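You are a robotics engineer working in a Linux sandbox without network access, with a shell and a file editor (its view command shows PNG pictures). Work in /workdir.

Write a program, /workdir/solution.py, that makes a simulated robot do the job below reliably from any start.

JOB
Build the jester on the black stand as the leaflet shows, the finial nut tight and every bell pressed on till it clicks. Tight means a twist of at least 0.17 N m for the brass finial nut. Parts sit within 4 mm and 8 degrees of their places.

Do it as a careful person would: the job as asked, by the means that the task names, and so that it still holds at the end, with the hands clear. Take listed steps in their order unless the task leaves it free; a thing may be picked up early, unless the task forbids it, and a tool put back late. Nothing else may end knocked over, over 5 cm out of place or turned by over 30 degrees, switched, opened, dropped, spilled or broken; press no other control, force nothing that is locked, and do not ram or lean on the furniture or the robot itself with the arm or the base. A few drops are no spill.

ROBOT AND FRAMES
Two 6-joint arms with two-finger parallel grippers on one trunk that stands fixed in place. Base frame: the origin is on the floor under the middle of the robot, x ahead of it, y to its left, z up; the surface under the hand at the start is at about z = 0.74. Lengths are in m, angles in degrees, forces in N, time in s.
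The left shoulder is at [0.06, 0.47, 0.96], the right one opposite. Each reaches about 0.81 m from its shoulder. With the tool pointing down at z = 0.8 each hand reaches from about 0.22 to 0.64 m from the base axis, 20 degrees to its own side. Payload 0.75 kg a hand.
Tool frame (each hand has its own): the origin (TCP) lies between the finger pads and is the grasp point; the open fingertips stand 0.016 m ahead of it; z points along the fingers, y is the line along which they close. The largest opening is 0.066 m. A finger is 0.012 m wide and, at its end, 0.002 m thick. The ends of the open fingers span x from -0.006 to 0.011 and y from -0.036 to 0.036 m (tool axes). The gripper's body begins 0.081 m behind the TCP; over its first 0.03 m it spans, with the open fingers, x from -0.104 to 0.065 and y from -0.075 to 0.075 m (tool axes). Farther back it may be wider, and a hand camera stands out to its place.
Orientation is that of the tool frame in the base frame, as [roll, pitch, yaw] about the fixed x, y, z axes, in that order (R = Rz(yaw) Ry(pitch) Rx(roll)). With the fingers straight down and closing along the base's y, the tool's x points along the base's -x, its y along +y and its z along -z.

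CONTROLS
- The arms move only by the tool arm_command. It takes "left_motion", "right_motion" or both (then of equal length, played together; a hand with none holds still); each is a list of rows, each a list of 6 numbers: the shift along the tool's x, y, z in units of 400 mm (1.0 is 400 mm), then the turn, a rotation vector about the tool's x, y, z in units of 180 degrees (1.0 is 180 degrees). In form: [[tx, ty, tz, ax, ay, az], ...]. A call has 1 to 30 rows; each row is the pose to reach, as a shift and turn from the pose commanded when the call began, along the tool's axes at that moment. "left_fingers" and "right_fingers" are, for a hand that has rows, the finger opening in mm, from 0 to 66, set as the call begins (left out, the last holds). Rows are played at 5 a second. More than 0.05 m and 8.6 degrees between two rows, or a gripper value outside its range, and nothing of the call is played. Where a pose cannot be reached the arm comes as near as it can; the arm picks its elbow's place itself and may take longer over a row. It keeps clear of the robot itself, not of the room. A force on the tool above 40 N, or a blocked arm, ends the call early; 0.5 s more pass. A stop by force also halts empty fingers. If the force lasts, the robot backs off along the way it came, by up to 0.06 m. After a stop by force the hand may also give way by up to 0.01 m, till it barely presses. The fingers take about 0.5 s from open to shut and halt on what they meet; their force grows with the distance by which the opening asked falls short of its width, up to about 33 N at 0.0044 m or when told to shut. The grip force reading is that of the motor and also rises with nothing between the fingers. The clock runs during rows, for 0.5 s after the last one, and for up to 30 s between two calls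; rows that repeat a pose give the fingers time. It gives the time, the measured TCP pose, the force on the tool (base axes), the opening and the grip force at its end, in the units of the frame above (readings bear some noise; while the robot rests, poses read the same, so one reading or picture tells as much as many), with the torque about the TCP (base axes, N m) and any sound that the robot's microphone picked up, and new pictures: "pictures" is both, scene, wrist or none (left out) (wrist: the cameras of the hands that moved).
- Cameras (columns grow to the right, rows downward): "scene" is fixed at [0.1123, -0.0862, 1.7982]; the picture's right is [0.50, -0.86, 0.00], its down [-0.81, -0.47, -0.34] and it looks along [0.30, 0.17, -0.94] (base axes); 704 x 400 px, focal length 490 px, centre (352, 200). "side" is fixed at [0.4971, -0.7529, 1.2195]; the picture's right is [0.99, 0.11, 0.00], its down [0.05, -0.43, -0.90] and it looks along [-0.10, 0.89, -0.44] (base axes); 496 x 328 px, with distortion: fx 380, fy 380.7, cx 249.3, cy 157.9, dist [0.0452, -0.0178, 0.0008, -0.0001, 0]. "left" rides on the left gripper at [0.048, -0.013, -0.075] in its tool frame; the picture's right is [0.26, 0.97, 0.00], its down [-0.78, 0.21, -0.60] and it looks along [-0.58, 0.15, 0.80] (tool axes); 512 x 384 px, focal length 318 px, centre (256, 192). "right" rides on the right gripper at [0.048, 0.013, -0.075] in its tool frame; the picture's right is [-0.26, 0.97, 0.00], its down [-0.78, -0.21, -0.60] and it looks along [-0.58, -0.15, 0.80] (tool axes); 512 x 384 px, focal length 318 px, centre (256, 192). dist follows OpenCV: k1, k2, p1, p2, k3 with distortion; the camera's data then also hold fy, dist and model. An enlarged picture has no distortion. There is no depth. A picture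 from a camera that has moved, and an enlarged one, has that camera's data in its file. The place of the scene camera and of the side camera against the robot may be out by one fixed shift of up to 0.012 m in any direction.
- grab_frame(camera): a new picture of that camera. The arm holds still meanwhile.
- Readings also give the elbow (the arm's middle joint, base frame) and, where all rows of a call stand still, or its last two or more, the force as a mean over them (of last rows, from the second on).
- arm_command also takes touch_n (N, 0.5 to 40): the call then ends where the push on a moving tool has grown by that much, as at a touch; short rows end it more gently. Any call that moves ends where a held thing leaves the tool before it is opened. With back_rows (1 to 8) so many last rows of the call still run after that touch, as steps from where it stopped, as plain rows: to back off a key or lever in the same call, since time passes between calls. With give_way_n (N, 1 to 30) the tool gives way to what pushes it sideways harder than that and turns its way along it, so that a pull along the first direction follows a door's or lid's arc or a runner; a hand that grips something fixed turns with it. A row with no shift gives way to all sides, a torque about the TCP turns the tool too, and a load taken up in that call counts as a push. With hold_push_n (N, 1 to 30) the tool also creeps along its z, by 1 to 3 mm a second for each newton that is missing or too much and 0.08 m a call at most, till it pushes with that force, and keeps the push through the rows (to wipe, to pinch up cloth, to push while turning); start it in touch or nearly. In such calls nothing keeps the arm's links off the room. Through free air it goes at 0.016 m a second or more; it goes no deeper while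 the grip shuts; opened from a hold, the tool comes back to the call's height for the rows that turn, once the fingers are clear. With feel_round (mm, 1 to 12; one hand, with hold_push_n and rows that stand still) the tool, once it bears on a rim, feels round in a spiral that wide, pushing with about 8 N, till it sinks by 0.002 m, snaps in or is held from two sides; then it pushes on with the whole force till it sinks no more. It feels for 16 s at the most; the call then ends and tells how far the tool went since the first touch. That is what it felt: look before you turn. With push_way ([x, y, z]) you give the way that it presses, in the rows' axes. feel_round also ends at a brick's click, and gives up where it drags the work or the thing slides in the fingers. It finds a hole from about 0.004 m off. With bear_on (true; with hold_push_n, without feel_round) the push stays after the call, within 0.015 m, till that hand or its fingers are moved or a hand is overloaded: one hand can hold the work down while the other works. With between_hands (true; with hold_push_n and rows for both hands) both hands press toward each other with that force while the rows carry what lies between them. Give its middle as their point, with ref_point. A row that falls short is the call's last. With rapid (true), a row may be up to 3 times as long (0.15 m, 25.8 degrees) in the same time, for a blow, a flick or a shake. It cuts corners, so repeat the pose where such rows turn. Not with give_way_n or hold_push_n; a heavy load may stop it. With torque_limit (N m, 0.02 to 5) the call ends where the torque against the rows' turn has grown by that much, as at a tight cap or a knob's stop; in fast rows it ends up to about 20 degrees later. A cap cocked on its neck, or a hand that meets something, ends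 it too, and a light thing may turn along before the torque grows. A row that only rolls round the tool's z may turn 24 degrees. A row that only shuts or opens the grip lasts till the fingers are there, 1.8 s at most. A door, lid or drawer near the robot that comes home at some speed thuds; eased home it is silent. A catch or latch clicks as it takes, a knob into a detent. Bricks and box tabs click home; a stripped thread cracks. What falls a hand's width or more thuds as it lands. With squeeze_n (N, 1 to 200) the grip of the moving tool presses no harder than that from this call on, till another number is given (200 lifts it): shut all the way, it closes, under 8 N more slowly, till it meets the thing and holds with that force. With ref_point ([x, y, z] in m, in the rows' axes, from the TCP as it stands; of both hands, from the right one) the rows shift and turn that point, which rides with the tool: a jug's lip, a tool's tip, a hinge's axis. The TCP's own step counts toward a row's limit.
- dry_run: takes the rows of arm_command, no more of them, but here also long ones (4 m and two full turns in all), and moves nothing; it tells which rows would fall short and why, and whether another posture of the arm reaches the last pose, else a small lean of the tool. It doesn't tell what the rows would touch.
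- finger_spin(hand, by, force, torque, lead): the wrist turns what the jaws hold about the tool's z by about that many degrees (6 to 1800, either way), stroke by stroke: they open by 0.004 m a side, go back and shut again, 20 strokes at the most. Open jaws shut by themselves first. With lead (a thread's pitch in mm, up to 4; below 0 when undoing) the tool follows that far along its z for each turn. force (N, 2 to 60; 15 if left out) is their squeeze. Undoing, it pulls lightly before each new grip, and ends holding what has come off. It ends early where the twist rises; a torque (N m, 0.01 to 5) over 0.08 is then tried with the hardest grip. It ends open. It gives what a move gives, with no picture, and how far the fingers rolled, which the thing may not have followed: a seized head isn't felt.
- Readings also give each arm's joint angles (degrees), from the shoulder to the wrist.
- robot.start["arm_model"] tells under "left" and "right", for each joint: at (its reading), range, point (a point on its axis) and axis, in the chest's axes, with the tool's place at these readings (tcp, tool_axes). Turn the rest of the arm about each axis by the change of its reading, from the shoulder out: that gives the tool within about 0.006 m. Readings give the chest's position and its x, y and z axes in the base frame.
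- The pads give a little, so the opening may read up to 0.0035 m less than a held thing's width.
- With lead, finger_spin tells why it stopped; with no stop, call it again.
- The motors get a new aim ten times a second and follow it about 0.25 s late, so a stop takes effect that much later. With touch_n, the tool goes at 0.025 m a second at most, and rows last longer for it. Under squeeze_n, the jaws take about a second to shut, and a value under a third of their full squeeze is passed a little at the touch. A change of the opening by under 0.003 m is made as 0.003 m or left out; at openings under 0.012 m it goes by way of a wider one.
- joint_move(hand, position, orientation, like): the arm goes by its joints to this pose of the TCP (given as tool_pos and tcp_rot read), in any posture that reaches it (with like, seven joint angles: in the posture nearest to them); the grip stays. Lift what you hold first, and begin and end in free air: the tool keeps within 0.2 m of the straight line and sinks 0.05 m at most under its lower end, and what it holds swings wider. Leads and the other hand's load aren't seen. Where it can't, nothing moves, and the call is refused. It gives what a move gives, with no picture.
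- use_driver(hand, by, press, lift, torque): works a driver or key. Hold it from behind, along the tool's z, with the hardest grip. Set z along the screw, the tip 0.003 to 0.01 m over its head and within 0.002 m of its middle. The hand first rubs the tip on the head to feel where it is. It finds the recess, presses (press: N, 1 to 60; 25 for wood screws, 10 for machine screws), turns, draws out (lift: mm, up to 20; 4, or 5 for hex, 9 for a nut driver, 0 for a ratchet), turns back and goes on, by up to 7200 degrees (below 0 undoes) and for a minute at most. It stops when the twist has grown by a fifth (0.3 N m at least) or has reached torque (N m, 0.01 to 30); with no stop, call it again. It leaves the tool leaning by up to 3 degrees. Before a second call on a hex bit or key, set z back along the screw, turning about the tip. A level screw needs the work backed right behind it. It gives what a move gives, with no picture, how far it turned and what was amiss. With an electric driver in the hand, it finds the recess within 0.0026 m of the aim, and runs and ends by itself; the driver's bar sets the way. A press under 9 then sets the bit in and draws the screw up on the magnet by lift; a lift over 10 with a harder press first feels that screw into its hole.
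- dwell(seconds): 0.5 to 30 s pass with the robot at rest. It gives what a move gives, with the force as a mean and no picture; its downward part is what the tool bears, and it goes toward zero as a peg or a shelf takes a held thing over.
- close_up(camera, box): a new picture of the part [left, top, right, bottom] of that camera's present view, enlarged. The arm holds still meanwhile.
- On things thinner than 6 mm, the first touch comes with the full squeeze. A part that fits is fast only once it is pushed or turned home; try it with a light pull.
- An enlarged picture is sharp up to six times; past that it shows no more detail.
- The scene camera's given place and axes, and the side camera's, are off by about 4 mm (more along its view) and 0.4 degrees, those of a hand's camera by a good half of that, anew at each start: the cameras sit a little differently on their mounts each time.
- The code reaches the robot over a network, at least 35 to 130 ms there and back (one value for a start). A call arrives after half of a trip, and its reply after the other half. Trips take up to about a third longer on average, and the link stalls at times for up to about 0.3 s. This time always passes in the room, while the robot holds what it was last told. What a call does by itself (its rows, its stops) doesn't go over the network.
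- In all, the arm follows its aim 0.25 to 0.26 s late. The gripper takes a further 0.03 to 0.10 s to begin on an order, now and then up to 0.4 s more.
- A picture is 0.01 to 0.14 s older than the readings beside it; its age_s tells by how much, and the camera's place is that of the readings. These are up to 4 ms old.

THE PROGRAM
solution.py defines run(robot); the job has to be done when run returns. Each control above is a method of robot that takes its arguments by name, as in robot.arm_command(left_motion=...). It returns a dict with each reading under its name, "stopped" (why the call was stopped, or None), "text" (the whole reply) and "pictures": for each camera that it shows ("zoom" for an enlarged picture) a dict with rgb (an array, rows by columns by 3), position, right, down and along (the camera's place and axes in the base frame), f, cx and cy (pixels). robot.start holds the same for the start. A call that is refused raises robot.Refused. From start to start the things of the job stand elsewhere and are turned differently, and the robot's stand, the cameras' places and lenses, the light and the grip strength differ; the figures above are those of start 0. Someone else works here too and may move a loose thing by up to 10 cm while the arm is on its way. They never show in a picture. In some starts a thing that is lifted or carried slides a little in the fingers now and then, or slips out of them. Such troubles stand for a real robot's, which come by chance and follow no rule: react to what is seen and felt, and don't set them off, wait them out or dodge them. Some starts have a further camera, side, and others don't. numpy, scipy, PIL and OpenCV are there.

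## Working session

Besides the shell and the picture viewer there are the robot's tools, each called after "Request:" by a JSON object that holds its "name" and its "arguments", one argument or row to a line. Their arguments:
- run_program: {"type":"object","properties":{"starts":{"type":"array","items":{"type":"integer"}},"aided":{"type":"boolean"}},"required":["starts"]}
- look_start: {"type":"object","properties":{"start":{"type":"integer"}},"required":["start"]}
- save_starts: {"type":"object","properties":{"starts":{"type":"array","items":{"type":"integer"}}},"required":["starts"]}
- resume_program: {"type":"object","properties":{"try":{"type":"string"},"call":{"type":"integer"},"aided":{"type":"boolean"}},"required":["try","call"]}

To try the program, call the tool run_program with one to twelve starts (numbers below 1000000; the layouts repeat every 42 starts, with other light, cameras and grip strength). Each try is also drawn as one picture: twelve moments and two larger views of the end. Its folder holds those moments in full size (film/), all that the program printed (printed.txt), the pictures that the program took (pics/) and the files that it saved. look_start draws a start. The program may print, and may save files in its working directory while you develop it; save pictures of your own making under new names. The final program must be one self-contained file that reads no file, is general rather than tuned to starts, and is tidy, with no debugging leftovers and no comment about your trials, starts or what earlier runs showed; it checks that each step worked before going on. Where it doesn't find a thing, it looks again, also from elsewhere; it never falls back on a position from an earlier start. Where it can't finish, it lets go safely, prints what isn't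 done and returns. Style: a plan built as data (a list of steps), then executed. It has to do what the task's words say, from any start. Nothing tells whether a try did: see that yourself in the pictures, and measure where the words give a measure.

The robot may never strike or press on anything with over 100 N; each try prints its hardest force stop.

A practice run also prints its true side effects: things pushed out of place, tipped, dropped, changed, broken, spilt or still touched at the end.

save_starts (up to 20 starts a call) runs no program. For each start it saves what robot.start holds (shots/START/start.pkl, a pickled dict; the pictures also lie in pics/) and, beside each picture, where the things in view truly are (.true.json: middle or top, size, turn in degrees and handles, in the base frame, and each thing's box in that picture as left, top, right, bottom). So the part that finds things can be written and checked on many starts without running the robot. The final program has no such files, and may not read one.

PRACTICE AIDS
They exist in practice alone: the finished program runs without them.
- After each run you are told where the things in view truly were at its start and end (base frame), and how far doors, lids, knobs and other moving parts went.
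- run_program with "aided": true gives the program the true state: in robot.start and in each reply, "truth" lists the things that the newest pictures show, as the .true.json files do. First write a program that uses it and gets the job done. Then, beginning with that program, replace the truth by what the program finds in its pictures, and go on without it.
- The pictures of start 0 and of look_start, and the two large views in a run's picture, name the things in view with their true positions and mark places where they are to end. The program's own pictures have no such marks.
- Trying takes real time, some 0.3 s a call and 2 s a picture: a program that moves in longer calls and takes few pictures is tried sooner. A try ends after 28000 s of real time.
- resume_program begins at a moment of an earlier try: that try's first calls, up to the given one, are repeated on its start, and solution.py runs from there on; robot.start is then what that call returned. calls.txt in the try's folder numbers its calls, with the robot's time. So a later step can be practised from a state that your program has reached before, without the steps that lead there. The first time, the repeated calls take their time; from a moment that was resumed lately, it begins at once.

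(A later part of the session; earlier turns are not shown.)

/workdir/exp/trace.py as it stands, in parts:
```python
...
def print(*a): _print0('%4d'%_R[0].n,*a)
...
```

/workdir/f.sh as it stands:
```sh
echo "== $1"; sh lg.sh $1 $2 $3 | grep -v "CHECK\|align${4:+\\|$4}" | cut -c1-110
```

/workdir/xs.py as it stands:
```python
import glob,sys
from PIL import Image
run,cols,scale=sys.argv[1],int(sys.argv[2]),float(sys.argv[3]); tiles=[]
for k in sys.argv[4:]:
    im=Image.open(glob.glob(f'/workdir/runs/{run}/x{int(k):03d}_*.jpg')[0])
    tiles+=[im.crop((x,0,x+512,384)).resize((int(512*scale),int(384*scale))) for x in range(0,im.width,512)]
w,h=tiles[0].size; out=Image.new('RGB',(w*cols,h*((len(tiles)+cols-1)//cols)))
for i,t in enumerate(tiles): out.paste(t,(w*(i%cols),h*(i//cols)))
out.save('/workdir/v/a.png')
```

```bash
cd /workdir && sed -n 130,313p src/b_shapes.py
```

```text
    sections = [(0.01, 0), (11.3, 0), (12.5, 2.2), (12.5, 13.7), (4.8, 17.3), (6.5, 21.6), (4, 25.7), (0.01, 26.8)]
    return Shape(loft(sections, YELLOW), grain=1.5 * MM)


def bell_shape(radius, middle, paint, slits=()):
    """slits: the headings of the dark slits across its top."""
    def arc(start, end, count, rise=0.):
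        return [((radius + rise) * np.cos(a), middle + (radius + rise) * np.sin(a)) for a in np.linspace(start, end, count)]

    body = arc(np.arcsin((4.6 - middle) / radius), -0.06, 5) + [(radius + 0.55, middle)] + arc(0.06, 1.57, 9)
    slit = np.array([[(x, -0.4, z), (x, 0.4, z)] for x, z in arc(34 * DEG, 146 * DEG, 11, 0.15)]) * MM
    return Shape(loft([(0.01, 4), (2.5, 0), (6.25, 0), (6.25, 4)] + body, paint, 24),
                 *[(carry(turn(Z, heading * DEG), slit), DARK) for heading in slits], grain=1.5 * MM, middle=middle * MM * Z)


def horn_line(u):
    """Middle, direction and radius (mm) of a horn, from its foot (0) to its tip (8)."""
    knots = [(0, 0, 3.45, 8.4), (0.5, 0, 11.5, 8.6), (3.8, 0, 20.7, 8.3), (9.25, 0, 29.05, 7.65), (17.25, 0, 35.5, 7.05),
             (25.4, 0, 40.5, 6.45), (33.15, 0, 45.75, 5.85), (38.15, 0, 52.55, 5), (38.85, 0, 58.5, 4.65)]
    line = CubicSpline(range(9), knots, bc_type=((1, [0, 0, 8.5, 0]), (1, [0, 0, 6.5, -0.4])))
    return line(u)[:, :3], unit(line(u, 1)[:, :3]), line(u)[:, 3]


def horn_shape(paint):
    middles, ways, radii = horn_line(np.linspace(0, 8, 25))
    rings = middles[:, None] + radii[:, None, None] * (ring_of(1, 20) @ np.stack([np.cross(Y, ways), 0 * ways + Y], 1))
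    tenon = loft([(0.01, -TENON), (square(5.6), -TENON), (square(8.1), 3 - TENON), (square(8.1), 0)], WOOD, 8)
    bands = [loft([(0.01, low), (radius, low), (radius, high), (0.01, high)], YELLOW, 20, (x, 0))
             for x, radius, low, high in ((0, 8.4, 0, 3.45), (HORN_PIN[0], 5.45, 58.5, HORN_PIN[2]))]
    return Shape((rings * MM, paint), tenon, *bands, pin(*HORN_PIN), grain=1.5 * MM)


def stand_shape():
    foot = loft([(70, 0), (70, 12), (60, 15), (24.3, 17.3), (19.8, 29), (22, 37), (22, 38), (square(8), 38)], DARK, 48)
    post = loft([(square(8), 38), (square(8), 141), (square(5.6), 144), (0.01, 144)], YELLOW, 8)
    return Shape(foot, post, loft([(2.9, 144), (2.9, 154.4), (1.9, 156), (0.01, 156)], YELLOW, 16))


def rack_shape():
    socket = [(square(11), 24), (square(10.6), 24.02), (square(8.6), 23.6), (0.01, 23.6)]
    return Shape(bar([(z, -50, 50, -110, 110) for z in (0, 24)], WOOD),
                 *[loft(socket, [WOOD, ANY, DARK], 8, (0, y)) for y in (-84, -28, 28, 84)], grain=3 * MM)


def leaflet_shape():
    """With its prop; only the foot of the page is painted, as the hands' cameras see little more."""
    sections = [(height, 0.577 * height, 155, -210, 210) for height in (0, 60, 260)]
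    return Shape(bar(sections, [ANY, (ANY, ANY, WHITE, ANY), ANY, ANY]), grain=6 * MM)


def finger_shape(sides, opening=0):
    """One finger or both; only the edges of the front part are exact, so only those are kept."""
    rim = [(-1.4, 16), (8.4, 16), (20, -37.5), (28, -42), (31, -50), (24, -72), (-20, -72), (-25, -50), (-22, -37.5)]
    slot = [(2.1, -1.6), (2.2, -1.6), (9, -37.5), (11, -43), (19, -50), (19, -53), (-13, -53), (-13, -50), (-12, -37.5)]
    inner, outer = [7, 5.75, -0.1], [26, 22.7, 1.9]
    rings = np.array([[(x, opening / 2 + np.interp(z, [-72, -37.5, 16], depths), z) for x, z in outline]
                      for outline, depths in ((rim, inner), (rim, outer), (slot, outer), (slot, inner), (rim, inner),
                                              (rim, np.add(inner, 0.01)))])
    shape = Shape(*[(rings[:, ::side] * [MM, side * MM, MM], DARK) for side in sides], grain=3 * MM)
    front = shape.points[:, 2] > -26 * MM
    shape.points, shape.runs, shape.sides, shape.marked = (
        values[front] for values in (shape.points, shape.runs, shape.sides, shape.marked))
    shape.skin = np.r_[shape.points, thinned(shape.skin, 7 * MM)]
    return shape


POST_TOP = 156
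PIN_LENGTH = 4.8
TENON = 18.3
RUFF_PINS = np.c_[ring_of(57, 4, 45 * DEG), [4] * 4]
CROWN_HOLE = np.array([22, 0, 22])
HORN_PIN = np.array([38.85, 0, 60.2])
FINGERS = {side: finger_shape([side]) for side in (1, -1)}
OPEN = finger_shape((1, -1), 66.4)
FINGERTIP = np.array([3.3, 0, 16]) * MM
PALM = Shape(bar([(-101, -19, 27, -76, 76), (-74, -19, 27, -76, 76)]),
             bar([(-94, 27, 66, -26, 26), (-72, 42, 62, -26, 26)]),
             bar([(-136, -39, 14, -18, 18), (-86, -39, 14, -18, 18)]),
             bar([(-140, -80, -39, -22, 22), (-120, -108, -39, -22, 22), (-96, -98, -90, -22, 22)]),
             loft([(1, -235), (38, -225), (38, -136), (1, -136)], DARK, 8), grain=12 * MM)
HAND = np.r_[finger_shape((1, -1), 16).skin, finger_shape((1, -1), 30).skin, PALM.skin]
FOREARM = Shape(bar([(-30, -20, 290, -35, 35), (30, -20, 290, -35, 35)]), grain=25 * MM)


# ---------------------------------------------------------------- kinds of things and how they are held

@dataclass
class Grasps:
    """Tool frames in a thing's own, each with the width held, the opening for going round it, and a cost."""
    frame: np.ndarray
    width: np.ndarray
    opening: np.ndarray
    cost: np.ndarray

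    def __getitem__(self, which):
        return Grasps(self.frame[which], self.width[which], self.opening[which], self.cost[which])


@dataclass(eq=False)
class Kind:
    """clarity: the share of its edges that a good close picture shows; lean: how far it may lie tilted;
    makeshifts: grasps that only serve to get it out of an awkward place."""
    name: str
    shape: Shape
    paint: int
    symmetry: int
    clarity: float
    lean: int = 0
    grasps: Grasps = None
    makeshifts: Grasps = None


@dataclass(eq=False)
class Thing:
    """host: the thing on which it has been fitted; lay: its pose when it was last picked up."""
    kind: Kind
    pose: np.ndarray
    host: 'Thing' = None
    lay: np.ndarray = None
    tries: int = 0

    @property
    def body(self):
        return self.kind.shape, self.pose

    @property
    def middle(self):
        return carry(self.pose, self.kind.shape.middle)


def round_grasps(width, height, floor, headings=range(0, 360, 15), lean_cost=2.5):
    """Grasps across a round body at a height, the fingertips staying above the floor (mm); then those from the side."""
    heading, pitch = lattice(headings, np.r_[np.arange(-52.5, 53, 7.5), -125, -100, -75, 75, 100, 125]).T * DEG
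    from_above = abs(pitch) < 1
    beyond = np.minimum((height - floor - 5 * abs(np.sin(pitch))) / np.cos(pitch), height - floor)
    beyond = np.where(from_above, beyond, 0.6 * (height - floor)) * MM
    frames = shift(height * MM * Z) @ tool_axes(heading, pitch) @ shift(beyond[:, None] * Z - FINGERTIP)
    widths = np.full(len(frames), width * MM)
    costs = np.where(from_above, lean_cost * (pitch - 0.1) ** 2, 14)
    grasps = Grasps(frames, widths, np.minimum(widths + 10 * MM, FULLY_OPEN), costs)
    return grasps[from_above], grasps[~from_above]


def horn_grasps(places, skews, depths, slack):
    """Across the horn at places along it, so many degrees askew, the fingertips so many mm past its middle."""
    line, _, girths = horn_line(np.linspace(0, 8, 31))
    line, girths = np.r_[line, np.outer([-3, -7, -11, -15], Z)], np.r_[girths, [4.7] * 4]
    roll, pitch, flip = lattice(range(0, 360, 12), range(-60, 61, 10), [0, 180]).T * DEG
    found = []
    for u, skew, depth in itertools.product(places, skews, depths):
        (middle,), (way,), (radius,) = horn_line([u]) if u > 0 else ([-11 * Z], [Z], [4.1])
        tips = (axes(way, Y, np.cross(way, Y), middle * MM) @ turn(X, roll) @ tool_axes(skew * DEG, pitch, flip)
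                @ shift((depth - 2.5 * abs(np.sin(pitch)))[:, None] * MM * Z))
        x, y, z = np.moveaxis(carry(inverse(tips), line * MM), -1, 0) / MM
        outside = np.hypot(np.maximum(z, 0), np.maximum(abs(x) - 5 + 0.3 * np.minimum(z, 0), 0))
        bulge = abs(y) + np.sqrt(np.maximum(girths ** 2 - outside ** 2, 0)) + 0.1 * np.minimum(z + 5, 0)
        excess = np.maximum(np.where(outside < girths, bulge, 0).max(1) - radius, 0)
        costs = pitch ** 2 + 0.5 * excess + 0.08 * (u - 2.8) ** 2 + ((5 - depth) / 3) ** 2
        columns = tips @ shift(-FINGERTIP), 0 * costs + 2 * MM * radius, 2 * MM * (radius + excess + slack), costs
        found.append([column[excess < 1.3 + 0.2 * abs(skew)] for column in columns])
    return Grasps(*map(np.concatenate, zip(*found)))


HORN_GRASPS = (horn_grasps(np.arange(0.8, 6.1, 0.75), [0], [5], 4),
               horn_grasps([-1, 0.7, 1.6, 2.5, 3.4, 4.3, 5.2, 6.1, 7], [-36, -18, 0, 18, 36], [3, 0.5], 2.2))
ROUND = 24
CLEAR_OF_NOSE = [*range(0, 91, 15), *range(180, 271, 15)]
LEAFLET = Kind('leaflet', leaflet_shape(), WHITE, 1, 0.6)
RACK = Kind('rack', rack_shape(), WOOD, 2, 0.7)
STAND = Kind('stand', stand_shape(), DARK, 4, 0.62)
RUFF = Kind('ruff', ruff_shape(), PURPLE, 4, 0.36, 5, *round_grasps(30, 11, 5.5))
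FRILL = Kind('frill', frill_shape(), YELLOW, 4, 0.55, 10, *round_grasps(26, 9.5, 5.2))
HEAD = Kind('head', head_shape(), WHITE, 1, 0.6, 120, *round_grasps(55.6, 31, 20, CLEAR_OF_NOSE))
CROWN = Kind('crown', crown_shape(), RED, 4, 0.4, 10, *round_grasps(59.6, 12, 4))
NUT = Kind('nut', nut_shape(), YELLOW, ROUND, 0.52, 120, *round_grasps(25, 9, 3))
SILVER_BELL = Kind('silver bell', bell_shape(9.5, 12.15, SILVER), SILVER, ROUND, 0.46, 120,
                   *round_grasps(19, 12.2, 5.5, lean_cost=6))
GOLD_BELL = Kind('gold bell', bell_shape(8.5, 11.3, YELLOW), YELLOW, ROUND, 0.5, 120,
                 *round_grasps(17, 11.3, 5, lean_cost=6))
RED_HORN = Kind('red horn', horn_shape(RED), RED, 1, 0.6, 150, *HORN_GRASPS)
GREEN_HORN = Kind('green horn', horn_shape(GREEN), GREEN, 1, 0.52, 150, *HORN_GRASPS)
HORNS, BELLS = (RED_HORN, GREEN_HORN), (SILVER_BELL, GOLD_BELL)
SLIT_BELLS = {SILVER_BELL: bell_shape(9.5, 12.15, SILVER, (0, 90)), GOLD_BELL: bell_shape(8.5, 11.3, YELLOW, (0, 90))}
STOCK = [RACK, LEAFLET, STAND, RUFF, FRILL, CROWN, HEAD, *HORNS * 2, NUT] + [GOLD_BELL] * 4 + [SILVER_BELL] * 4
```

```bash
cd /workdir && cat lg.sh; cat > q16.py <<'E'
import glob,re,sys
for d in sorted(glob.glob(sys.argv[1])):
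    try: L=open(d+'/log.txt').read().split('\n')
    except: continue
    on=False
    for l in L:
        if ' FIT ' in l: on='FIT nut' in l
        if 'Done' in l: on=False
        if on and re.search(r'take (left|right) nut|press |is_seated|wriggle|thud|Setback| bearings',l) and 'cost 14' not in l: print(d[5:],l[:100])
E
python3 q16.py 'runs/03[89]*' | grep -v "039_start17 *1" | cut -c1-110 | head -150
```

```text
awk -v a=$2 -v b=$3 '$1>=a && $1<=b' /workdir/runs/$1/${4:-log}.txt | cut -c1-${5:-135}
038_start11  616   take left nut cost 0.0 w 25/35 lean 7 tilt 0 [0.1 0.2 7.6]
038_start11  643    bearings [-0.0 0.2 18.9] slip 0 vantages 1
038_start11  651     press 6 [-0.3 0.6 1.5] F [6.2 -3.8 13.8]
038_start11  652     press 12 [-0.3 0.4 1.4] F [7.0 -5.2 17.3]
038_start11  667    is_seated nut 0.35 [-0.3 0.0 0.6 0.4 -0.2 -1.0] #117
038_start12  611   take left nut cost 0.0 w 25/35 lean 8 tilt 0 [0.1 0.2 7.6]
038_start12  638    bearings [-0.9 -0.6 17.3] slip 0 vantages 1
038_start12  645     press 6 [0.4 -0.2 1.7] F [4.7 -4.5 11.3]
038_start12  646     press 12 [0.1 0.4 0.4] F [6.2 -6.2 17.1]
038_start12  660    is_seated nut 0.37 [-0.6 0.2 0.5 0.1 0.2 -0.0] #116
038_start13  621   take left nut cost 0.0 w 25/35 lean 0 tilt 0 [0.0 -0.0 7.0]
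038_start13  648    bearings [-1.9 2.0 15.2] slip 0 vantages 1
038_start13  655     press 6 [-0.2 -0.6 -0.2] F [7.2 -7.9 17.4]
038_start13  656     press 12 [-0.2 -0.5 -0.2] F [6.7 -6.7 19.9]
038_start13  670    is_seated nut 0.33 [-0.6 -0.2 0.7 0.2 -0.1 -1.8] #120
038_start15  622   take left nut cost 0.0 w 25/35 lean 7 tilt 0 [0.2 -0.0 7.6]
038_start15  647    bearings [0.4 -0.0 19.1] slip 0 vantages 1
038_start15  656     press 6 [0.1 0.1 1.0] F [8.0 -7.9 13.1]
038_start15  657     press 6 [0.2 0.2 0.8] F [9.3 -9.1 16.0]
038_start15  658     press 12 [0.0 0.3 -2.1] F [5.4 -6.2 15.5]
038_start15  673    is_seated nut 0.35 [-0.4 0.3 0.6 0.2 -0.1 -0.4] #118
038_start17  677   take left nut cost 0.2 w 25/35 lean 23 tilt 0 [-0.0 -0.2 8.6]
038_start17  705    bearings [-0.4 1.4 17.6] slip 1 vantages 1
038_start17  710     press 6 [-0.2 -0.4 0.4] F [-5.3 3.8 1.9]
038_start17  712     press 6 [0.2 -0.5 0.2] F [-1.1 0.7 9.7]
038_start17  713     press 12 [0.1 -0.5 0.1] F [2.5 -2.6 15.0]
038_start17  727    is_seated nut 0.37 [-0.5 0.1 0.7 0.1 -0.1 1.0] #121
038_start18  614   take left nut cost 0.2 w 25/35 lean 23 tilt 0 [-0.1 -0.1 8.6]
038_start18  643    bearings [-0.1 0.6 17.3] slip 1 vantages 1
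038_start18  651     press 6 [-0.3 -0.6 1.1] F [3.0 -4.2 11.7]
038_start18  652     press 12 [-0.5 -0.5 1.0] F [7.1 -8.7 16.4]
038_start18  666    is_seated nut 0.32 [-0.4 -0.2 1.0 0.2 -0.5 -1.9] #120
038_start19  636   take left nut cost 0.0 w 25/35 lean 0 tilt 0 [0.0 0.0 7.0]
038_start19  660    bearings [-0.3 0.1 14.6] slip 0 vantages 1
038_start19  664     press 6 [-0.3 -0.1 0.3] F [5.1 -3.8 10.2]
038_start19  665     press 12 [-0.2 -0.1 0.1] F [4.4 -3.8 17.7]
038_start19  679    is_seated nut 0.35 [-0.5 -0.1 0.7 0.1 -0.3 -0.3] #119
038_start3  590   take left nut cost 0.0 w 25/35 lean 7 tilt 0 [0.2 -0.1 7.6]
038_start3  613    bearings [-1.0 -0.5 14.3] slip 1 vantages 1
038_start3  616     press 6 [-0.2 -0.2 -0.3] F [0.0 -1.3 5.9]
038_start3  617     press 6 [-0.1 -0.2 -0.4] F [5.6 -5.3 14.7]
038_start3  618     press 12 [-0.4 0.2 -2.5] F [5.3 -6.1 18.3]
038_start3  632    is_seated nut 0.36 [-0.5 0.1 0.6 0.1 -0.1 1.0] #111
038_start43  663   take right nut cost 0.8 w 25/35 lean 38 tilt 0 [-0.0 -0.2 9.2]
038_start43  686    bearings [-1.1 -1.5 17.9] slip 2 vantages 1
038_start43  692     press 6 [1.3 1.7 5.8] F [-2.4 -3.4 8.9]
038_start43  693     press 11 [0.3 -0.4 0.4] F [0.2 -1.0 10.8]
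038_start43  695     press 6 [0.4 0.4 0.0] F [0.8 1.1 13.5]
038_start43  696     press 12 [0.3 0.4 0.2] F [-0.5 -0.4 16.2]
038_start43  711    is_seated nut 0.35 [-0.5 -0.2 0.5 -0.1 -0.4 1.1] #117
038_start7  754   take left nut cost 0.0 w 25/35 lean 7 tilt 0 [0.2 0.0 7.6]
038_start7  784    bearings [-0.6 -0.4 18.4] slip 0 vantages 1
038_start7  789     press 6 [1.2 -1.4 5.9] F [0.8 0.2 13.1]
038_start7  790     press 11 [0.7 -1.1 5.4] F [3.3 -1.8 15.0]
038_start7  796    bearings [0.5 0.4 16.8] slip 1 vantages 1
038_start7  804     press 6 [-0.3 0.3 2.2] F [7.3 -6.5 15.4]
038_start7  805     press 12 [-0.4 0.3 2.2] F [5.8 -4.4 17.8]
038_start7  820    is_seated nut 0.34 [-0.2 -0.1 0.7 -0.0 -0.5 -0.1] #166
038_start9  565   take left nut cost 0.2 w 25/35 lean 22 tilt 0 [-0.0 -0.2 8.6]
038_start9  594    bearings [-0.4 1.4 16.2] slip 1 vantages 1
038_start9  601     press 6 [0.4 0.7 2.0] F [7.1 -8.3 14.4]
038_start9  602     press 12 [0.6 0.9 2.1] F [11.8 -12.3 19.4]
038_start9  616    is_seated nut 0.37 [-0.6 -0.2 0.7 -0.1 -0.0 0.1] #109
039_start17  684   take left nut cost 0.2 w 25/35 lean 23 tilt 0 [-0.0 -0.2 8.6]
039_start17  698 Setback: the left arm was stopped: stopped in row 9 (left hand): the held thing left the tool
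039_start17  731   take left nut cost 0.4 w 25/35 lean 30 tilt 0 [-0.0 -0.0 9.0]
039_start17  758    bearings [-0.9 1.2 18.9] slip 3 vantages 1
039_start17  763     press 6 [1.2 -1.2 6.0] F [3.8 -4.3 14.4]
039_start17  764     press 11 [-1.4 1.4 -0.6] F [0.7 -1.5 11.2]
039_start17  765     press 6 [-1.3 1.3 -0.6] F [4.6 -5.1 14.4]
039_start17  766     press 12 [-1.7 1.9 -2.4] F [4.8 -5.3 16.6]
039_start17  768    >> 768 heard: thud
039_start17  781    is_seated nut 0.06 [1.0 -1.1 2.0 -1.1 -3.7 -0.2] #130
039_start17  781 Setback: the nut is not in its place
039_start17  793 Setback: the nut is not where it was
039_start17  805    is_seated nut 0.05 [1.7 -1.0 3.6 -3.7 -1.3 -0.6] #133
039_start17  969 Setback: the nut does not come to lie handily
039_start2  812   take left nut cost 0.2 w 25/35 lean 3 tilt 2 [0.2 0.0 8.6]
039_start2  840    bearings [-1.2 0.8 16.0] slip 0 vantages 1
039_start2  846     press 6 [-0.0 0.3 1.8] F [-2.2 3.4 10.7]
039_start2  847     press 12 [-0.2 0.6 0.3] F [10.4 -6.8 17.6]
039_start2  862    is_seated nut 0.38 [-0.4 -0.2 1.0 -0.3 -0.5 -0.6] #184
039_start43  677   take right nut cost 0.8 w 25/35 lean 37 tilt 0 [0.1 -0.1 9.2]
039_start43  699    bearings [-0.1 -0.7 19.0] slip 1 vantages 1
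039_start43  707     press 6 [0.3 0.5 0.6] F [4.7 3.9 9.4]
039_start43  708     press 12 [0.2 0.3 0.6] F [10.3 9.5 17.4]
039_start43  722    is_seated nut 0.36 [-0.1 0.4 0.4 -0.1 -0.4 1.0] #116
039_start44  652   take left nut cost 0.2 w 25/35 lean 4 tilt 4 [0.1 0.1 8.6]
039_start44  680    bearings [0.2 -0.4 18.8] slip 0 vantages 1
039_start44  688     press 6 [0.1 -0.8 2.2] F [1.8 -0.9 12.7]
039_start44  689     press 12 [0.2 -0.7 2.2] F [8.1 -6.6 19.2]
039_start44  703    is_seated nut 0.36 [-0.2 0.1 1.1 0.2 -0.5 0.2] #121
039_start45  791   take left nut cost 0.0 w 25/35 lean 7 tilt 0 [0.2 -0.1 7.6]
039_start45  818    bearings [1.4 -1.8 18.1] slip 1 vantages 1
039_start45  826     press 6 [0.2 -0.2 0.9] F [6.9 -8.0 13.4]
039_start45  827     press 12 [-0.1 0.2 -0.2] F [7.1 -8.1 16.9]
039_start45  842    is_seated nut 0.36 [-0.5 0.1 0.5 -0.0 -0.0 0.4] #199
039_start46  785   take left nut cost 0.4 w 25/35 lean 30 tilt 0 [0.0 0.0 9.0]
039_start46  814    bearings [-0.0 2.4 18.9] slip 1 vantages 1
039_start46  821     press 6 [0.8 -0.2 1.4] F [4.8 -7.9 11.5]
039_start46  822     press 11 [0.6 0.7 0.8] F [8.1 -13.3 15.6]
039_start46  824     press 6 [-0.0 0.7 0.7] F [7.6 -14.0 12.8]
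039_start46  825     press 12 [-0.2 1.1 0.9] F [8.4 -14.4 17.0]
039_start46  839    is_seated nut 0.37 [-0.1 0.1 0.5 -0.1 -0.4 -0.8] #192
039_start49  676   take left nut cost 0.0 w 25/35 lean 7 tilt 0 [0.2 0.0 7.6]
039_start49  700    bearings [0.5 -0.7 19.8] slip 0 vantages 1
039_start49  704     press 6 [0.9 0.4 1.0] F [4.4 -4.9 12.6]
039_start49  705     press 12 [-0.1 1.1 -2.6] F [4.7 -4.3 15.9]
039_start49  720    is_seated nut 0.36 [0.0 0.0 0.4 0.1 -0.4 0.3] #155
039_start50  592   take left nut cost 0.4 w 25/35 lean 30 tilt 0 [-0.0 -0.0 9.0]
039_start50  622    bearings [-0.7 0.4 18.6] slip 1 vantages 1
039_start50  629     press 6 [0.8 -0.2 1.1] F [4.1 -3.5 11.4]
039_start50  631     press 6 [1.0 -0.4 1.0] F [-1.9 2.5 9.1]
039_start50  632     press 12 [1.1 -0.2 0.9] F [5.3 -6.5 16.7]
039_start50  646    is_seated nut 0.37 [-0.2 0.2 0.7 0.0 0.1 1.1] #110
039_start52  610   take left nut cost 0.0 w 25/35 lean 0 tilt 0 [0.0 0.0 7.0]
039_start52  636    bearings [-1.3 0.8 15.4] slip 1 vantages 1
039_start52  641     press 6 [0.2 0.2 -0.1] F [6.5 -5.6 16.3]
039_start52  642     press 12 [0.3 0.3 -0.1] F [7.2 -6.2 20.1]
039_start52  656    is_seated nut 0.36 [-0.1 0.1 0.6 0.2 -0.3 -0.8] #116
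039_start53  939   take left nut cost 0.0 w 25/35 lean 7 tilt 0 [0.1 0.2 7.6]
039_start53  968    bearings [-0.7 0.4 13.8] slip 1 vantages 1
039_start53  976     press 6 [-0.2 -0.4 0.0] F [4.2 -3.4 5.2]
039_start53  977     press 12 [0.0 -0.6 -0.4] F [8.9 -6.6 19.0]
039_start53  991    is_seated nut 0.35 [-0.3 0.0 0.7 0.4 -0.1 -0.9] #224
039_start54  774   take left nut cost 0.0 w 25/35 lean 7 tilt 0 [0.1 0.2 7.6]
039_start54  803    bearings [-0.6 -0.5 16.5] slip 1 vantages 1
039_start54  810     press 6 [1.1 -0.9 3.6] F [2.4 -2.4 12.4]
039_start54  811     press 11 [0.1 -0.3 -0.5] F [5.1 -4.9 16.2]
039_start54  812     press 6 [0.1 -0.3 -0.5] F [4.8 -4.5 15.3]
039_start54  813     press 12 [0.1 -0.2 -0.7] F [3.0 -3.0 16.9]
039_start54  828    is_seated nut 0.37 [-0.3 -0.0 0.4 0.1 0.1 0.5] #180
```

```bash
cd /workdir && python3 xs.py 039_start17 2 0.7 125 126 127 130
```

```text
(no output)
```

View /workdir/v/a.png

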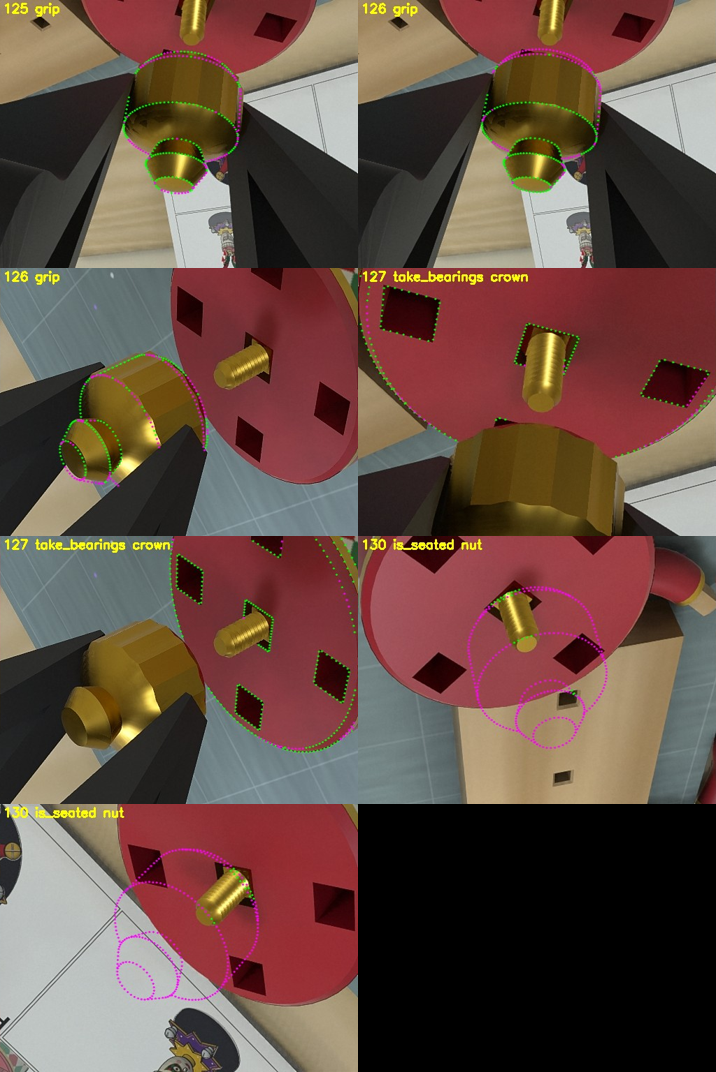

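```bash
cd /workdir && sh f.sh 039_start17 1097 3000 'close_on\|shut w' | head -70
```

```text
== 039_start17
1097    inspect nut 0.43 [386.5 406.4 758.6] moved 0.4 tilt 127 #158
1097   relay
1097   take left nut cost 14.0 w 25/35 lean 35 tilt 19 [-0.4 0.1 8.9]
1110    grip1 0.39 [-1.0 0.3 0.1 -0.4 -0.2 -0.4] w 24.1 #160
1110   set_down
1142    inspect nut 0.25 [385.7 406.9 758.4] moved 0.0 tilt 128 #161
1142 Setback: the nut is not where it was
1142   free_hands
1146 FIT nut t 2138 real 1786
1154    follow_host crown 0.35 [0.1 -0.1 -0.2 -0.2 -0.0 -0.1] #162
1154    is_seated nut 0.06 [1.8 0.4 2.8 -1.6 -2.6 0.1] #163
1154   look_for
1224    inspect nut 0.14 [381.9 408.7 765.4] moved 0.0 tilt 7 #164
1224 Setback: the nut is not where it was
1224   free_hands
1228 FIT nut t 2307 real 1881
1237    follow_host crown 0.31 [0.0 0.0 -0.1 -0.0 -0.1 -0.0] #165
1237    is_seated nut 0.05 [1.0 -1.2 5.1 -2.0 -2.4 0.1] #166
1237   look_for
1305    inspect nut 0.13 [381.8 408.6 765.7] moved 0.0 tilt 6 #167
1305 Setback: the nut is not where it was
1305   free_hands
1309 FIT nut t 2470 real 1977
1317    follow_host crown 0.36 [0.1 -0.1 -0.0 0.1 0.0 0.0] #168
1317    is_seated nut 0.05 [1.8 0.1 3.0 -1.8 0.1 0.4] #169
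1317   look_for
1385    inspect nut 0.18 [381.9 408.6 765.8] moved 0.0 tilt 7 #170
1385 Setback: the nut is not where it was
1385   free_hands
1389 FIT nut t 2629 real 2065
1397    follow_host crown 0.28 [0.0 0.1 0.1 0.1 0.1 -0.0] #171
1397    is_seated nut 0.06 [-0.6 -1.7 4.4 -2.2 0.5 0.0] #172
1397   look_for
1514 Setback: no nut is in sight
1514   free_hands
1518 FIT nut t 2910 real 2234
1526    follow_host crown 0.36 [0.0 0.1 0.1 -0.0 -0.1 0.1] #173
1526    is_seated nut 0.05 [2.5 -0.1 1.5 -0.5 -2.1 -0.4] #174
1526   look_for
1643 Setback: no nut is in sight
1643   free_hands
1647 FIT nut t 3188 real 2395
1655    follow_host crown 0.36 [-0.3 0.0 0.4 0.1 0.2 -0.1] #175
1655    is_seated nut 0.05 [2.8 1.9 2.6 -0.5 0.0 -0.4] #176
1655   look_for
1772 Setback: no nut is in sight
1772   free_hands
1778 Not done: set the nut on the thread
1778 Not done: screw the nut tight
1778 Not done: stand the horns in the crown
1778 Not done: press the gold bells on the horns
1778 END real 2566 cpu 195
```

```bash
cd /workdir && sh f.sh 039_start47 440 900 | head -150
```

```text
== 039_start47
 441    grip1 0.43 [-0.9 0.3 0.4 -5.2 1.7 -14.6] w 17.2 #104
 446    grip1 0.56 [0.6 -0.1 2.1 0.6 -1.6 -0.0] w 17.2 #105
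 452    grip2 0.49 [0.1 -0.1 -0.4 0.3 -0.8 0.1] w 17.2 #106
 452    take_bearings ruff 0.61 [0.2 0.1 -0.2 -0.0 0.0 0.1] #107
 452    take_bearings ruff 0.62 [0.2 0.2 -0.3 0.1 0.2 0.2] #108
 452    bearings [-0.1 -1.0 16.0] slip 3 vantages 1
 455    sink [-0.1 0.0 8.7] -> [-0.3 -0.5 0.7] True F [1.7 -0.5 3.9] lean 15
 456    grip1 0.56 [0.0 0.0 0.1 -0.1 0.5 -0.1] w 17.2 #109
 458    grip2 0.53 [0.2 -0.2 -0.2 0.1 -0.4 0.2] w 17.2 #110
 458    take_bearings ruff 0.56 [-0.1 -0.5 -0.6 0.0 0.0 0.6] #111
 458    take_bearings ruff 0.61 [-0.4 -0.7 0.3 -1.4 0.4 0.1] #112
 458    bearings [0.3 -0.0 1.3] slip 2 vantages 1
 459     push [0.0 -1.0 -7.0] [-0.5 -0.3 -1.1] F [1.6 -0.3 8.8]
 460     push [0.1 -1.5 -10.0] [-0.3 0.1 -1.4] F [4.0 -2.0 13.7]
 461    grip1 0.54 [-0.3 0.2 0.3 -0.4 -0.4 -0.1] w 17.2 #113
 462     push [0.1 -1.9 -13.0] [0.2 0.1 -2.9] F [7.0 -2.7 17.3]
 463    grip1 0.57 [-0.4 0.1 -0.7 -0.2 0.7 -0.3] w 17.2 #114
 464    >> 464 heard: snap
 464     push [0.1 -2.4 -16.0] [0.2 0.3 -2.9] F [8.8 -3.5 18.6]
 464 INJ deaf
 466    grip1 0.53 [-0.5 -0.0 -1.3 0.2 -0.8 -0.1] w 17.2 #115
 468    grip2 0.49 [0.2 -0.1 -0.4 0.2 -1.2 0.3] w 17.2 #116
 468    take_bearings ruff 0.41 [0.6 0.5 0.3 0.0 0.0 1.0] #117
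 468    take_bearings ruff 0.56 [0.0 -0.5 2.6 -1.1 1.0 1.5] #118
 468    bearings [-0.1 -0.2 0.3] slip 4 vantages 1
 469     push [0.1 -0.8 -7.0] [-0.7 0.1 -2.2] F [-2.5 1.3 5.0]
 470     push [0.1 -1.1 -10.0] [1.2 0.2 -3.0] F [5.0 -1.5 8.6]
 471    grip1 0.54 [-0.1 0.1 -0.1 -0.3 -2.1 -0.3] w 17.2 #119
 472     push [0.1 -1.5 -13.0] [0.8 -0.3 -1.4] F [5.8 0.1 17.6]
 473    grip1 0.55 [-0.0 -0.0 -0.2 -0.2 1.7 -0.1] w 17.2 #120
 474     push [0.1 -1.8 -16.0] [0.7 0.0 -1.0] F [7.4 -0.4 19.2]
 475    grip1 0.56 [-0.0 -0.0 -0.4 0.0 0.6 -0.0] w 17.2 #121
 476     push [0.2 -2.1 -19.0] [-0.0 -0.0 -0.3] F [7.5 -1.4 18.2]
 477    grip1 0.58 [-0.1 0.0 -0.1 -0.3 -0.3 0.1] w 17.2 #122
 478     push [0.2 -2.5 -22.0] [0.2 -0.0 -0.7] F [9.2 -1.2 21.8]
 479    grip1 0.57 [-0.1 -0.0 -0.4 0.0 0.5 -0.1] w 17.2 #123
 480     push [4.2 -2.2 -20.0] [-0.5 0.1 -1.2] F [2.0 0.5 18.4]
 481    grip1 0.57 [-0.4 -0.1 -2.0 -0.4 0.5 0.4] w 17.2 #124
 483    grip1 0.51 [-0.1 0.0 0.2 -0.1 0.2 0.0] w 17.2 #125
 485    grip2 0.49 [-0.1 -0.0 -0.2 0.1 -0.4 0.4] w 17.2 #126
 485    take_bearings ruff 0.49 [-1.1 -0.2 -0.1 -0.0 0.0 -0.8] #127
 485    take_bearings ruff 0.52 [-1.0 -0.1 0.2 -0.3 0.5 -0.8] #128
 485    bearings [-0.0 -0.1 0.5] slip 3 vantages 1
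 485   regrip
 489     push [0.1 -0.8 -7.0] [-0.2 0.0 0.0] F [4.4 -2.9 0.1]
 490     push [0.1 -1.1 -10.0] [-0.8 0.5 -1.1] F [8.3 -4.8 2.6]
 491    grip1 0.56 [-0.4 0.0 1.2 -2.9 -1.8 -0.8] w 17.2 #129
 492     push [0.1 -1.5 -13.0] [-0.5 0.0 -0.8] F [9.1 -5.2 5.7]
 493    grip1 0.57 [-0.1 -0.1 0.3 1.1 0.2 0.0] w 17.2 #130
 494     push [0.1 -1.8 -16.0] [-0.2 0.2 -0.6] F [9.3 -5.1 7.8]
 495    grip1 0.58 [0.0 -0.0 -0.0 0.5 -0.3 0.0] w 17.2 #131
 496     push [0.1 -2.2 -19.0] [0.4 0.2 -0.7] F [9.9 -5.7 10.2]
 497    grip1 0.57 [0.1 0.0 -0.1 0.1 0.4 -0.1] w 17.2 #132
 498     push [0.2 -2.5 -22.0] [0.5 0.3 -0.2] F [11.2 -5.9 11.7]
 499    grip1 0.57 [-0.0 0.0 -0.0 0.0 0.3 0.0] w 17.2 #133
 500     push [0.2 -2.8 -25.0] [0.2 0.0 -0.2] F [11.9 -5.9 13.3]
 501    grip1 0.57 [0.0 -0.0 -0.1 0.0 0.1 0.0] w 17.2 #134
 502     push [4.2 -2.6 -23.0] [0.1 -0.3 0.1] F [6.6 -3.6 10.6]
 503    grip1 0.58 [-0.0 -0.0 -0.1 -0.2 0.4 0.2] w 17.2 #135
 504   is_fast
 506    grip1 0.54 [-0.1 0.0 0.2 0.2 2.1 0.1] w 17.2 #136
 508    grip2 0.50 [0.0 -0.1 -0.0 0.4 -0.8 0.3] w 17.2 #137
 508    take_bearings ruff 0.36 [-0.4 0.8 1.4 -0.0 -0.0 0.4] #138
 508    take_bearings ruff 0.50 [-0.3 0.7 0.6 1.8 1.3 1.3] #139
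 508    bearings [-0.1 -0.2 0.3] slip 1 vantages 1
 510     press 7 [-0.9 0.5 -3.3] F [2.1 -2.3 7.3]
 514 FIT silver bell t 872 real 988
 526    follow_rack rack 0.41 [0.3 -0.5 0.0 0.0 0.0 0.0] #140
 534    follow_rack rack 0.44 [0.1 3.3 0.0 0.0 0.0 -0.0] #141
 534    inspect silver bell 0.52 [421.4 34.9 758.5] moved 6.2 tilt 72 #142
 534   relay
 534   take right silver bell cost 14.0 w 19/29 lean 29 tilt 4 [0.0 0.0 12.2]
 543    close_on silver bell 0.50 [0.1 -0.2 -0.0 -0.0 -0.1 1.0] #143
 548    shut w 17.8 [1.5 -0.0 -0.1]
 551    grip1 0.48 [0.0 0.4 0.3 -23.2 0.0 5.6] w 17.2 #144
 551   set_down
 585    inspect silver bell 0.40 [350.4 63.8 758.6] moved 18.9 tilt 28 #145
 593    follow_host ruff 0.39 [0.3 0.8 -2.0 1.1 -1.1 -1.9] #146
 593    sight_host ruff 0.49 [-0.1 -0.0 -0.1 -0.0 -0.0 0.0] #147
 593   take left silver bell cost 0.2 w 19/29 lean 13 tilt 2 [0.4 -0.1 10.7]
 598    close_on silver bell 0.38 [-0.1 0.1 0.0 0.5 0.6 0.1] #148
 606    shut w 17.5 [0.1 -0.0 2.6]
 609    grip1 0.28 [1.4 -0.4 -4.4 -23.8 -105.5 9.6] w 17.5 #149
 609 Setback: the silver bell cannot be seated as it is held
 609   free_hands
 614    grip1 0.30 [0.1 -0.1 -0.3 0.4 -0.7 0.8] w 17.5 #150
 614   set_down
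 621 FIT silver bell t 1079 real 1141
 633    inspect silver bell 0.30 [378.7 -56.4 758.6] moved 4.9 tilt 24 #151
 644    follow_host ruff 0.42 [0.1 0.1 0.1 0.1 0.0 0.0] #152
 644    sight_host ruff 0.56 [-0.1 -0.1 -0.2 0.0 -0.0 -0.0] #153
 644   take left silver bell cost 0.0 w 19/29 lean 31 tilt 2 [-0.3 0.1 10.1]
 649    close_on silver bell 0.44 [-0.5 -0.5 0.0 -0.5 0.1 -0.6] #154
 653    shut w 17.5 [-2.1 0.0 0.6]
 656    grip1 0.26 [0.1 0.8 -1.6 -19.7 46.7 14.8] w 17.5 #155
 656 Setback: the silver bell cannot be seated as it is held
 656   free_hands
 661    grip1 0.27 [0.0 -0.0 0.1 0.2 0.3 -0.4] w 17.4 #156
 661   set_down
 669 FIT silver bell t 1169 real 1208
 687    inspect silver bell 0.56 [377.8 0.8 758.1] moved 7.1 tilt 123 #157
 687   relay
 687   take right silver bell cost 14.0 w 19/29 lean 5 tilt 4 [0.0 0.0 12.2]
 695    close_on silver bell 0.46 [-0.2 0.0 -0.1 0.0 0.1 0.3] #158
 703    shut w 17.8 [0.1 -0.0 1.3]
 706    grip1 0.44 [-0.8 1.2 0.7 34.5 0.3 -23.7] w 17.3 #159
 706   set_down
 723    inspect silver bell 0.48 [337.3 53.3 758.3] moved 4.5 tilt 29 #160
 733    follow_host ruff 0.43 [0.3 0.1 0.2 -0.1 0.0 -0.0] #161
 733    sight_host ruff 0.54 [-0.1 -0.3 -0.1 0.0 0.0 -0.1] #162
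 733   take left silver bell cost 0.2 w 19/29 lean 14 tilt 2 [0.4 0.0 10.7]
 738    close_on silver bell 0.39 [0.2 0.1 0.0 0.2 -0.3 0.1] #163
 746    shut w 17.4 [-0.4 0.0 -0.5]
 749    grip1 0.26 [1.3 1.2 -0.9 -33.9 45.3 -5.0] w 17.4 #164
 749 Setback: the silver bell cannot be seated as it is held
 749   free_hands
 754    grip1 0.24 [0.1 0.3 -0.8 0.2 7.4 9.3] w 17.3 #165
 754   set_down
 763 FIT silver bell t 1359 real 1344
 781    inspect silver bell 0.53 [379.6 -0.3 758.6] moved 7.9 tilt 31 #166
 789    follow_host ruff 0.34 [0.1 0.4 0.0 0.1 -0.0 0.1] #167
 789    sight_host ruff 0.39 [-0.1 -0.2 0.0 0.0 -0.0 -0.1] #168
 789   take left silver bell cost 0.5 w 19/29 lean 9 tilt 5 [0.4 -0.2 11.1]
 794    close_on silver bell 0.41 [0.4 -0.2 -0.0 -0.3 0.2 -0.5] #169
 799    shut w 17.2 [-0.6 -0.0 0.2]
 802    grip1 0.28 [-1.6 0.0 -0.2 -6.8 -85.5 35.2] w 17.2 #170
 802 Setback: the silver bell cannot be seated as it is held
 802   free_hands
 807    grip1 0.29 [0.1 -0.0 -0.1 0.9 0.2 2.1] w 17.2 #171
 807   set_down
 814 FIT silver bell t 1447 real 1407
 826    inspect silver bell 0.45 [376.8 -52.7 758.6] moved 0.8 tilt 32 #172
 834    follow_host ruff 0.38 [0.3 0.0 -0.1 -0.1 -0.0 0.0] #173
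 834    sight_host ruff 0.56 [-0.2 0.3 0.1 0.0 -0.0 0.0] #174
 834   take right silver bell cost 1.1 w 19/29 lean 5 tilt 5 [0.4 -0.1 11.5]
 840    close_on silver bell 0.38 [0.2 -0.2 -0.0 0.1 0.1 0.1] #175
 848    shut w 17.2 [0.4 -0.0 0.8]
 851    grip1 0.25 [0.4 0.4 -8.4 8.1 26.6 23.6] w 17.2 #176
 857    grip1 0.30 [1.0 -5.9 -0.4 42.8 -19.5 30.2] w 17.2 #177
 863    grip2 0.20 [2.1 0.6 -0.8 -3.5 8.3 -3.9] w 17.2 #178
 863    take_bearings ruff 0.35 [0.3 -0.7 -0.1 0.0 0.0 -0.2] #179
 863    take_bearings ruff 0.36 [0.2 -0.8 -0.2 0.0 0.1 -0.1] #180
 863    bearings [4.1 1.9 13.8] slip 20 vantages 1
 867    sink [-0.1 0.1 9.4] -> [-2.0 0.3 1.3] True F [-4.9 -8.6 3.8] lean 38
 868    grip1 0.26 [0.5 -3.2 -19.0 10.4 -125.0 34.4] w 17.2 #181
 870    grip2 0.23 [-0.4 0.3 0.1 -0.6 -0.7 -1.3] w 17.2 #182
 870    take_bearings ruff 0.30 [-1.3 2.0 -0.8 -0.0 -0.0 3.9] #184
 870    take_bearings ruff 0.38 [0.1 0.6 1.0 0.1 -3.1 1.0] #185
 870    bearings [5.3 3.4 27.1] slip 108 vantages 1
```

```bash
cd /workdir && python3 xs.py 039_start47 4 0.5 142 144 145 149 151 157 159 160; cat src/h_search.py
```

```text
# ---------------------------------------------------------------- finding things

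SEARCHED = np.array([[-0.185, -0.66], [0.36, 0.6]])


def attitudes(kind, lean):
    """Turns that cover the ways in which a kind of thing may lie, if it leans no more than so far."""
    spins = [0] if kind.symmetry == ROUND else range(0, 360 // kind.symmetry, 30 if lean else 10)
    leans = [(0, 0)] + list(itertools.product(range(0, 360, 30), range(30, lean + 1, 30)))
    heading, tilt, spin = np.array([way + (spin,) for way in leans for spin in spins]).T * DEG
    return turn(Z, heading) @ turn(Y, tilt) @ turn(Z, spin)


def distinct(poses, count, degrees):
    """The first so many poses that differ in their turn."""
    chosen = []
    while len(poses) and len(chosen) < count:
        chosen.append(poses[0])
        poses = poses[norm(gap(poses[0], poses)[:, 3:], axis=1) > degrees * DEG]
    return np.array(chosen)


def play_of(kind, metres, degrees, tilting=True):
    """The sizes of the likely shifts and turns of a resting thing, in its own axes."""
    tilt = min(degrees, kind.lean / 2) * tilting
    return [metres, metres, metres * tilt / degrees], [tilt, tilt, degrees * (kind.symmetry != ROUND)]


def look_alikes(kind, pose):
    """The poses that may be taken for this one from afar."""
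    middle = kind.shape.middle
    if kind.symmetry == ROUND:
        return shift(carry(pose, middle)) @ attitudes(kind, kind.lean) @ shift(-middle)
    if kind in HORNS:
        roll, flip = lattice(range(0, 360, 45), [0, 180]).T * DEG
        heart = HORN_PIN * MM / 2
        return pose @ shift(heart) @ turn(unit(heart), roll) @ turn(Y, flip) @ shift(-heart)
    return pose @ turn(Z, np.arange(0, 360 / kind.symmetry, 15) * DEG)


def best_fit(kind, poses, metres, degrees, pictures, others):
    fits = [fit(kind.shape, pose, free(*play_of(kind, metres, degrees), pose, swing(pose, kind.shape.middle)),
                pictures, others) for pose in poses]
    return max(fits, key=lambda f: f.share ** 2 * f.length * (1.15 if f.pose[2, 2] > 0.98 else 1))


class Search:
    """Finds things by their paints in whole pictures, leaving out what is known already."""

    def __init__(self, bench, pictures, known):
        self.bench, self.pictures = bench, pictures
        self.votes = [self.paint_votes(picture) for picture in pictures]
        for thing in known:
            self.explain(thing)

    def paint_votes(self, picture):
        """For each paint and pixel, whether a thing of that paint is there (100), is not (-100) or is hidden (0)."""
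        places = picture.on_level(picture.pixels(1), MAT_Z).reshape(picture.rgb.shape)
        plan = carry(inverse(self.bench.mat), places)[..., :2]
        seen = ~picture.covered(picture.hands) & (plan[..., 0] > SEARCHED[0, 0])
        colours = picture.blurred(1.4)
        logs = np.log(colours + 12)
        surroundings = cv2.medianBlur(np.minimum(colours * 0.7, 255).astype(np.uint8), 45) / 0.7
        foreign = np.ones(seen.shape)
        for ground in (self.bench.on_mat(places, -10 * MM), ~self.bench.on_mat(places, 3 * MM)):
            near = ground & seen & (abs(plan) < MAT_HALF + 0.06).all(-1)
            if near.any():
                change = logs[ground] - np.median(logs[near], 0)
                foreign[ground] *= np.maximum(ramp(np.ptp(change, axis=1), 0.1, 0.2),
                                              ramp(abs(change[:, 1] + 0.1), 0.35, 0.5))
        foreign = np.maximum(foreign, ramp(norm(logs - np.log(surroundings + 12), axis=-1), 0.12, 0.3))
        likeness = likenesses(colours) * foreign
        light, patch = logs[..., 1], np.ones((9, 9))
        glints = cv2.morphologyEx(light, cv2.MORPH_CLOSE, patch) - cv2.morphologyEx(light, cv2.MORPH_OPEN, patch)
        likeness[SILVER] = (ramp(cv2.dilate(glints, patch), 0.2, 0.4) * ramp(np.ptp(logs, axis=-1), 0.4, 0.25)
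                            * ramp(cv2.dilate(colours[..., 1], patch), 110, 150))
        return ((200 * likeness - 100) * seen).astype(np.int8)

    def explain(self, thing):
        """Takes away the votes where a thing is, but for those of a horn that may lie on it."""
        for picture, votes in zip(self.pictures, self.votes):
            covered = picture.covered([thing.body])
            for paint in PAINTS:
                horn = paint in (RED, GREEN) and paint != thing.kind.paint
                votes[paint, covered] = np.maximum(votes[paint, covered], -40) if horn else 0

    def poll(self, paint, points):
        """Each picture's votes for a paint at a stack of points."""
        for picture, votes in zip(self.pictures, self.votes):
            uv = picture.project(points)
            columns, rows = np.moveaxis(np.clip(uv + 0.5, 0, picture.size - 1).astype(int), -1, 0)
            yield picture, votes[paint, rows, columns] * picture.shows(uv, 0) / 100

    def places(self, kind, height):
        """Places where the pictures agree on a patch of the kind's paint, the clearest first."""
        cell = 4 * MM
        xs, ys = (np.arange(low, high, cell) for low, high in SEARCHED.T)
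        found = []
        for level in (0.003, 0.02, 0.045) if kind in HORNS else (height,):
            points = carry(self.bench.mat, np.stack(np.broadcast_arrays(xs[:, None], ys, level), -1))
            votes = np.array([votes for _, votes in self.poll(kind.paint, points)])
            width = np.clip(0.25 * kind.shape.radius, 4 * MM, 20 * MM) / cell
            ayes, cast = (cv2.GaussianBlur(v.sum(0), (0, 0), width) for v in (np.maximum(votes, 0), abs(votes)))
            shares = ayes / (cast + 0.7)
            shares -= 0.8 * cv2.GaussianBlur(shares, (0, 0), 4 * width)
            peaks = (shares > 0.12) & (shares >= cv2.dilate(shares, np.ones((5, 5))))
            found += zip(shares[peaks], points[peaks])
        return [point for _, point in sorted(found, key=lambda place: -place[0])]

    def match(self, kind, poses, count, tilting):
        """Moves the most promising poses about till the shape's paints cover most votes."""
        shape, random = kind.shape, np.random.default_rng(0)
        paints = shape.paints[shape.skin_faces]
        picked = random.choice(np.nonzero((paints == kind.paint) | (kind.lean > 90))[0], 200)
        points, normals = shape.skin[picked], shape.normals[shape.skin_faces[picked]]
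        paints = np.where(np.isin(paints[picked], (kind.paint, DARK)), paints[picked], ANY)

        def marks(poses):
            places, facing, total = carry(poses, points), swing(poses, normals), 0
            for picture, votes in self.poll(paints, places):
                sights = origin(picture.pose) - places
                total = total + (votes * np.maximum(dot(facing, sights), 0) / dot(sights, sights) ** 1.5).sum(-1)
            return total

        poses = distinct(poses[np.argsort(-marks(poses))], 3 * count, 40 if kind.lean > 90 else 5)
        metres, degrees = play_of(kind, 0.08 * shape.radius, 10, tilting)
        for scale in (1, 0.8, 0.6, 0.4, 0.25):
            steps = np.r_[[np.zeros(6)], random.normal(size=(30, 6))] * scale
            moves = frame(steps[:, 3:] * degrees * DEG, steps[:, :3] * metres + shape.middle) @ shift(-shape.middle)
            trials = poses[:, None] @ moves
            results = marks(trials)
            poses = trials[range(len(poses)), results.argmax(1)]
        return distinct(poses[np.argsort(-results.max(1))], count, 25)

    def candidate(self, kind, place, heart):
        """The best fit of a kind of thing whose paint has its heart near a place."""
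        upright = shift(np.r_[place[:2], self.bench.floor(place) + heart[2]]) @ attitudes(kind, 0) @ shift(-heart)
        if kind is LEAFLET:
            x, y, yaw = lattice(np.arange(0.17, 0.33, 0.02), np.arange(-0.3, 0.31, 0.03), range(-24, 25, 8)).T
            upright = self.bench.mat @ shift(np.c_[x, y, 0 * x + TABLE_Z - MAT_Z]) @ turn(Z, yaw * DEG)
        if kind.symmetry == ROUND:
            poses = upright
        elif kind in HORNS:
            poses = self.match(kind, shift(place) @ attitudes(kind, kind.lean) @ shift(-heart), 5, True)
        else:
            poses = self.match(kind, upright, 2, False)
        if kind is HEAD:
            poses = np.r_[poses, self.match(kind, shift(place) @ attitudes(kind, kind.lean) @ shift(-heart), 2, True)]
        pictures = [picture for picture, vote in self.poll(kind.paint, place) if vote or kind.shape.radius > 0.03]
        return best_fit(kind, poses, 3.5 * MM, 5, pictures, self.bench.bodies())

    def find(self, kind):
        """Adds the likeliest further thing of a kind to the bench, if there is one."""
        heart = kind.shape.skin[kind.shape.paints[kind.shape.skin_faces] == kind.paint].mean(0)
        tried, fits = [], []
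        for place in self.places(kind, heart[2]):
            if len(tried) < 5 and all(norm(place - other) > 15 * MM for other in tried):
                tried.append(place)
                fits.append(self.candidate(kind, place, heart))
                fits[-1].share *= not self.bench.is_taken(carry(fits[-1].pose, kind.shape.middle))
                fits[-1].share *= 0.85 ** (len(fits) - 1)
                for phantom in self.bench.phantoms:
                    if phantom.kind is kind and norm(origin(phantom.pose - fits[-1].pose)) < 12 * MM:
                        fits[-1].share *= 0.7
                if fits[-1].share > 0.55 * kind.clarity:
                    break
        best = max(fits, key=lambda f: f.share, default=None)
        if best and best.share > 0.25 * kind.clarity:
            self.bench.things.append(Thing(kind, best.pose))
            self.explain(self.bench.things[-1])
```

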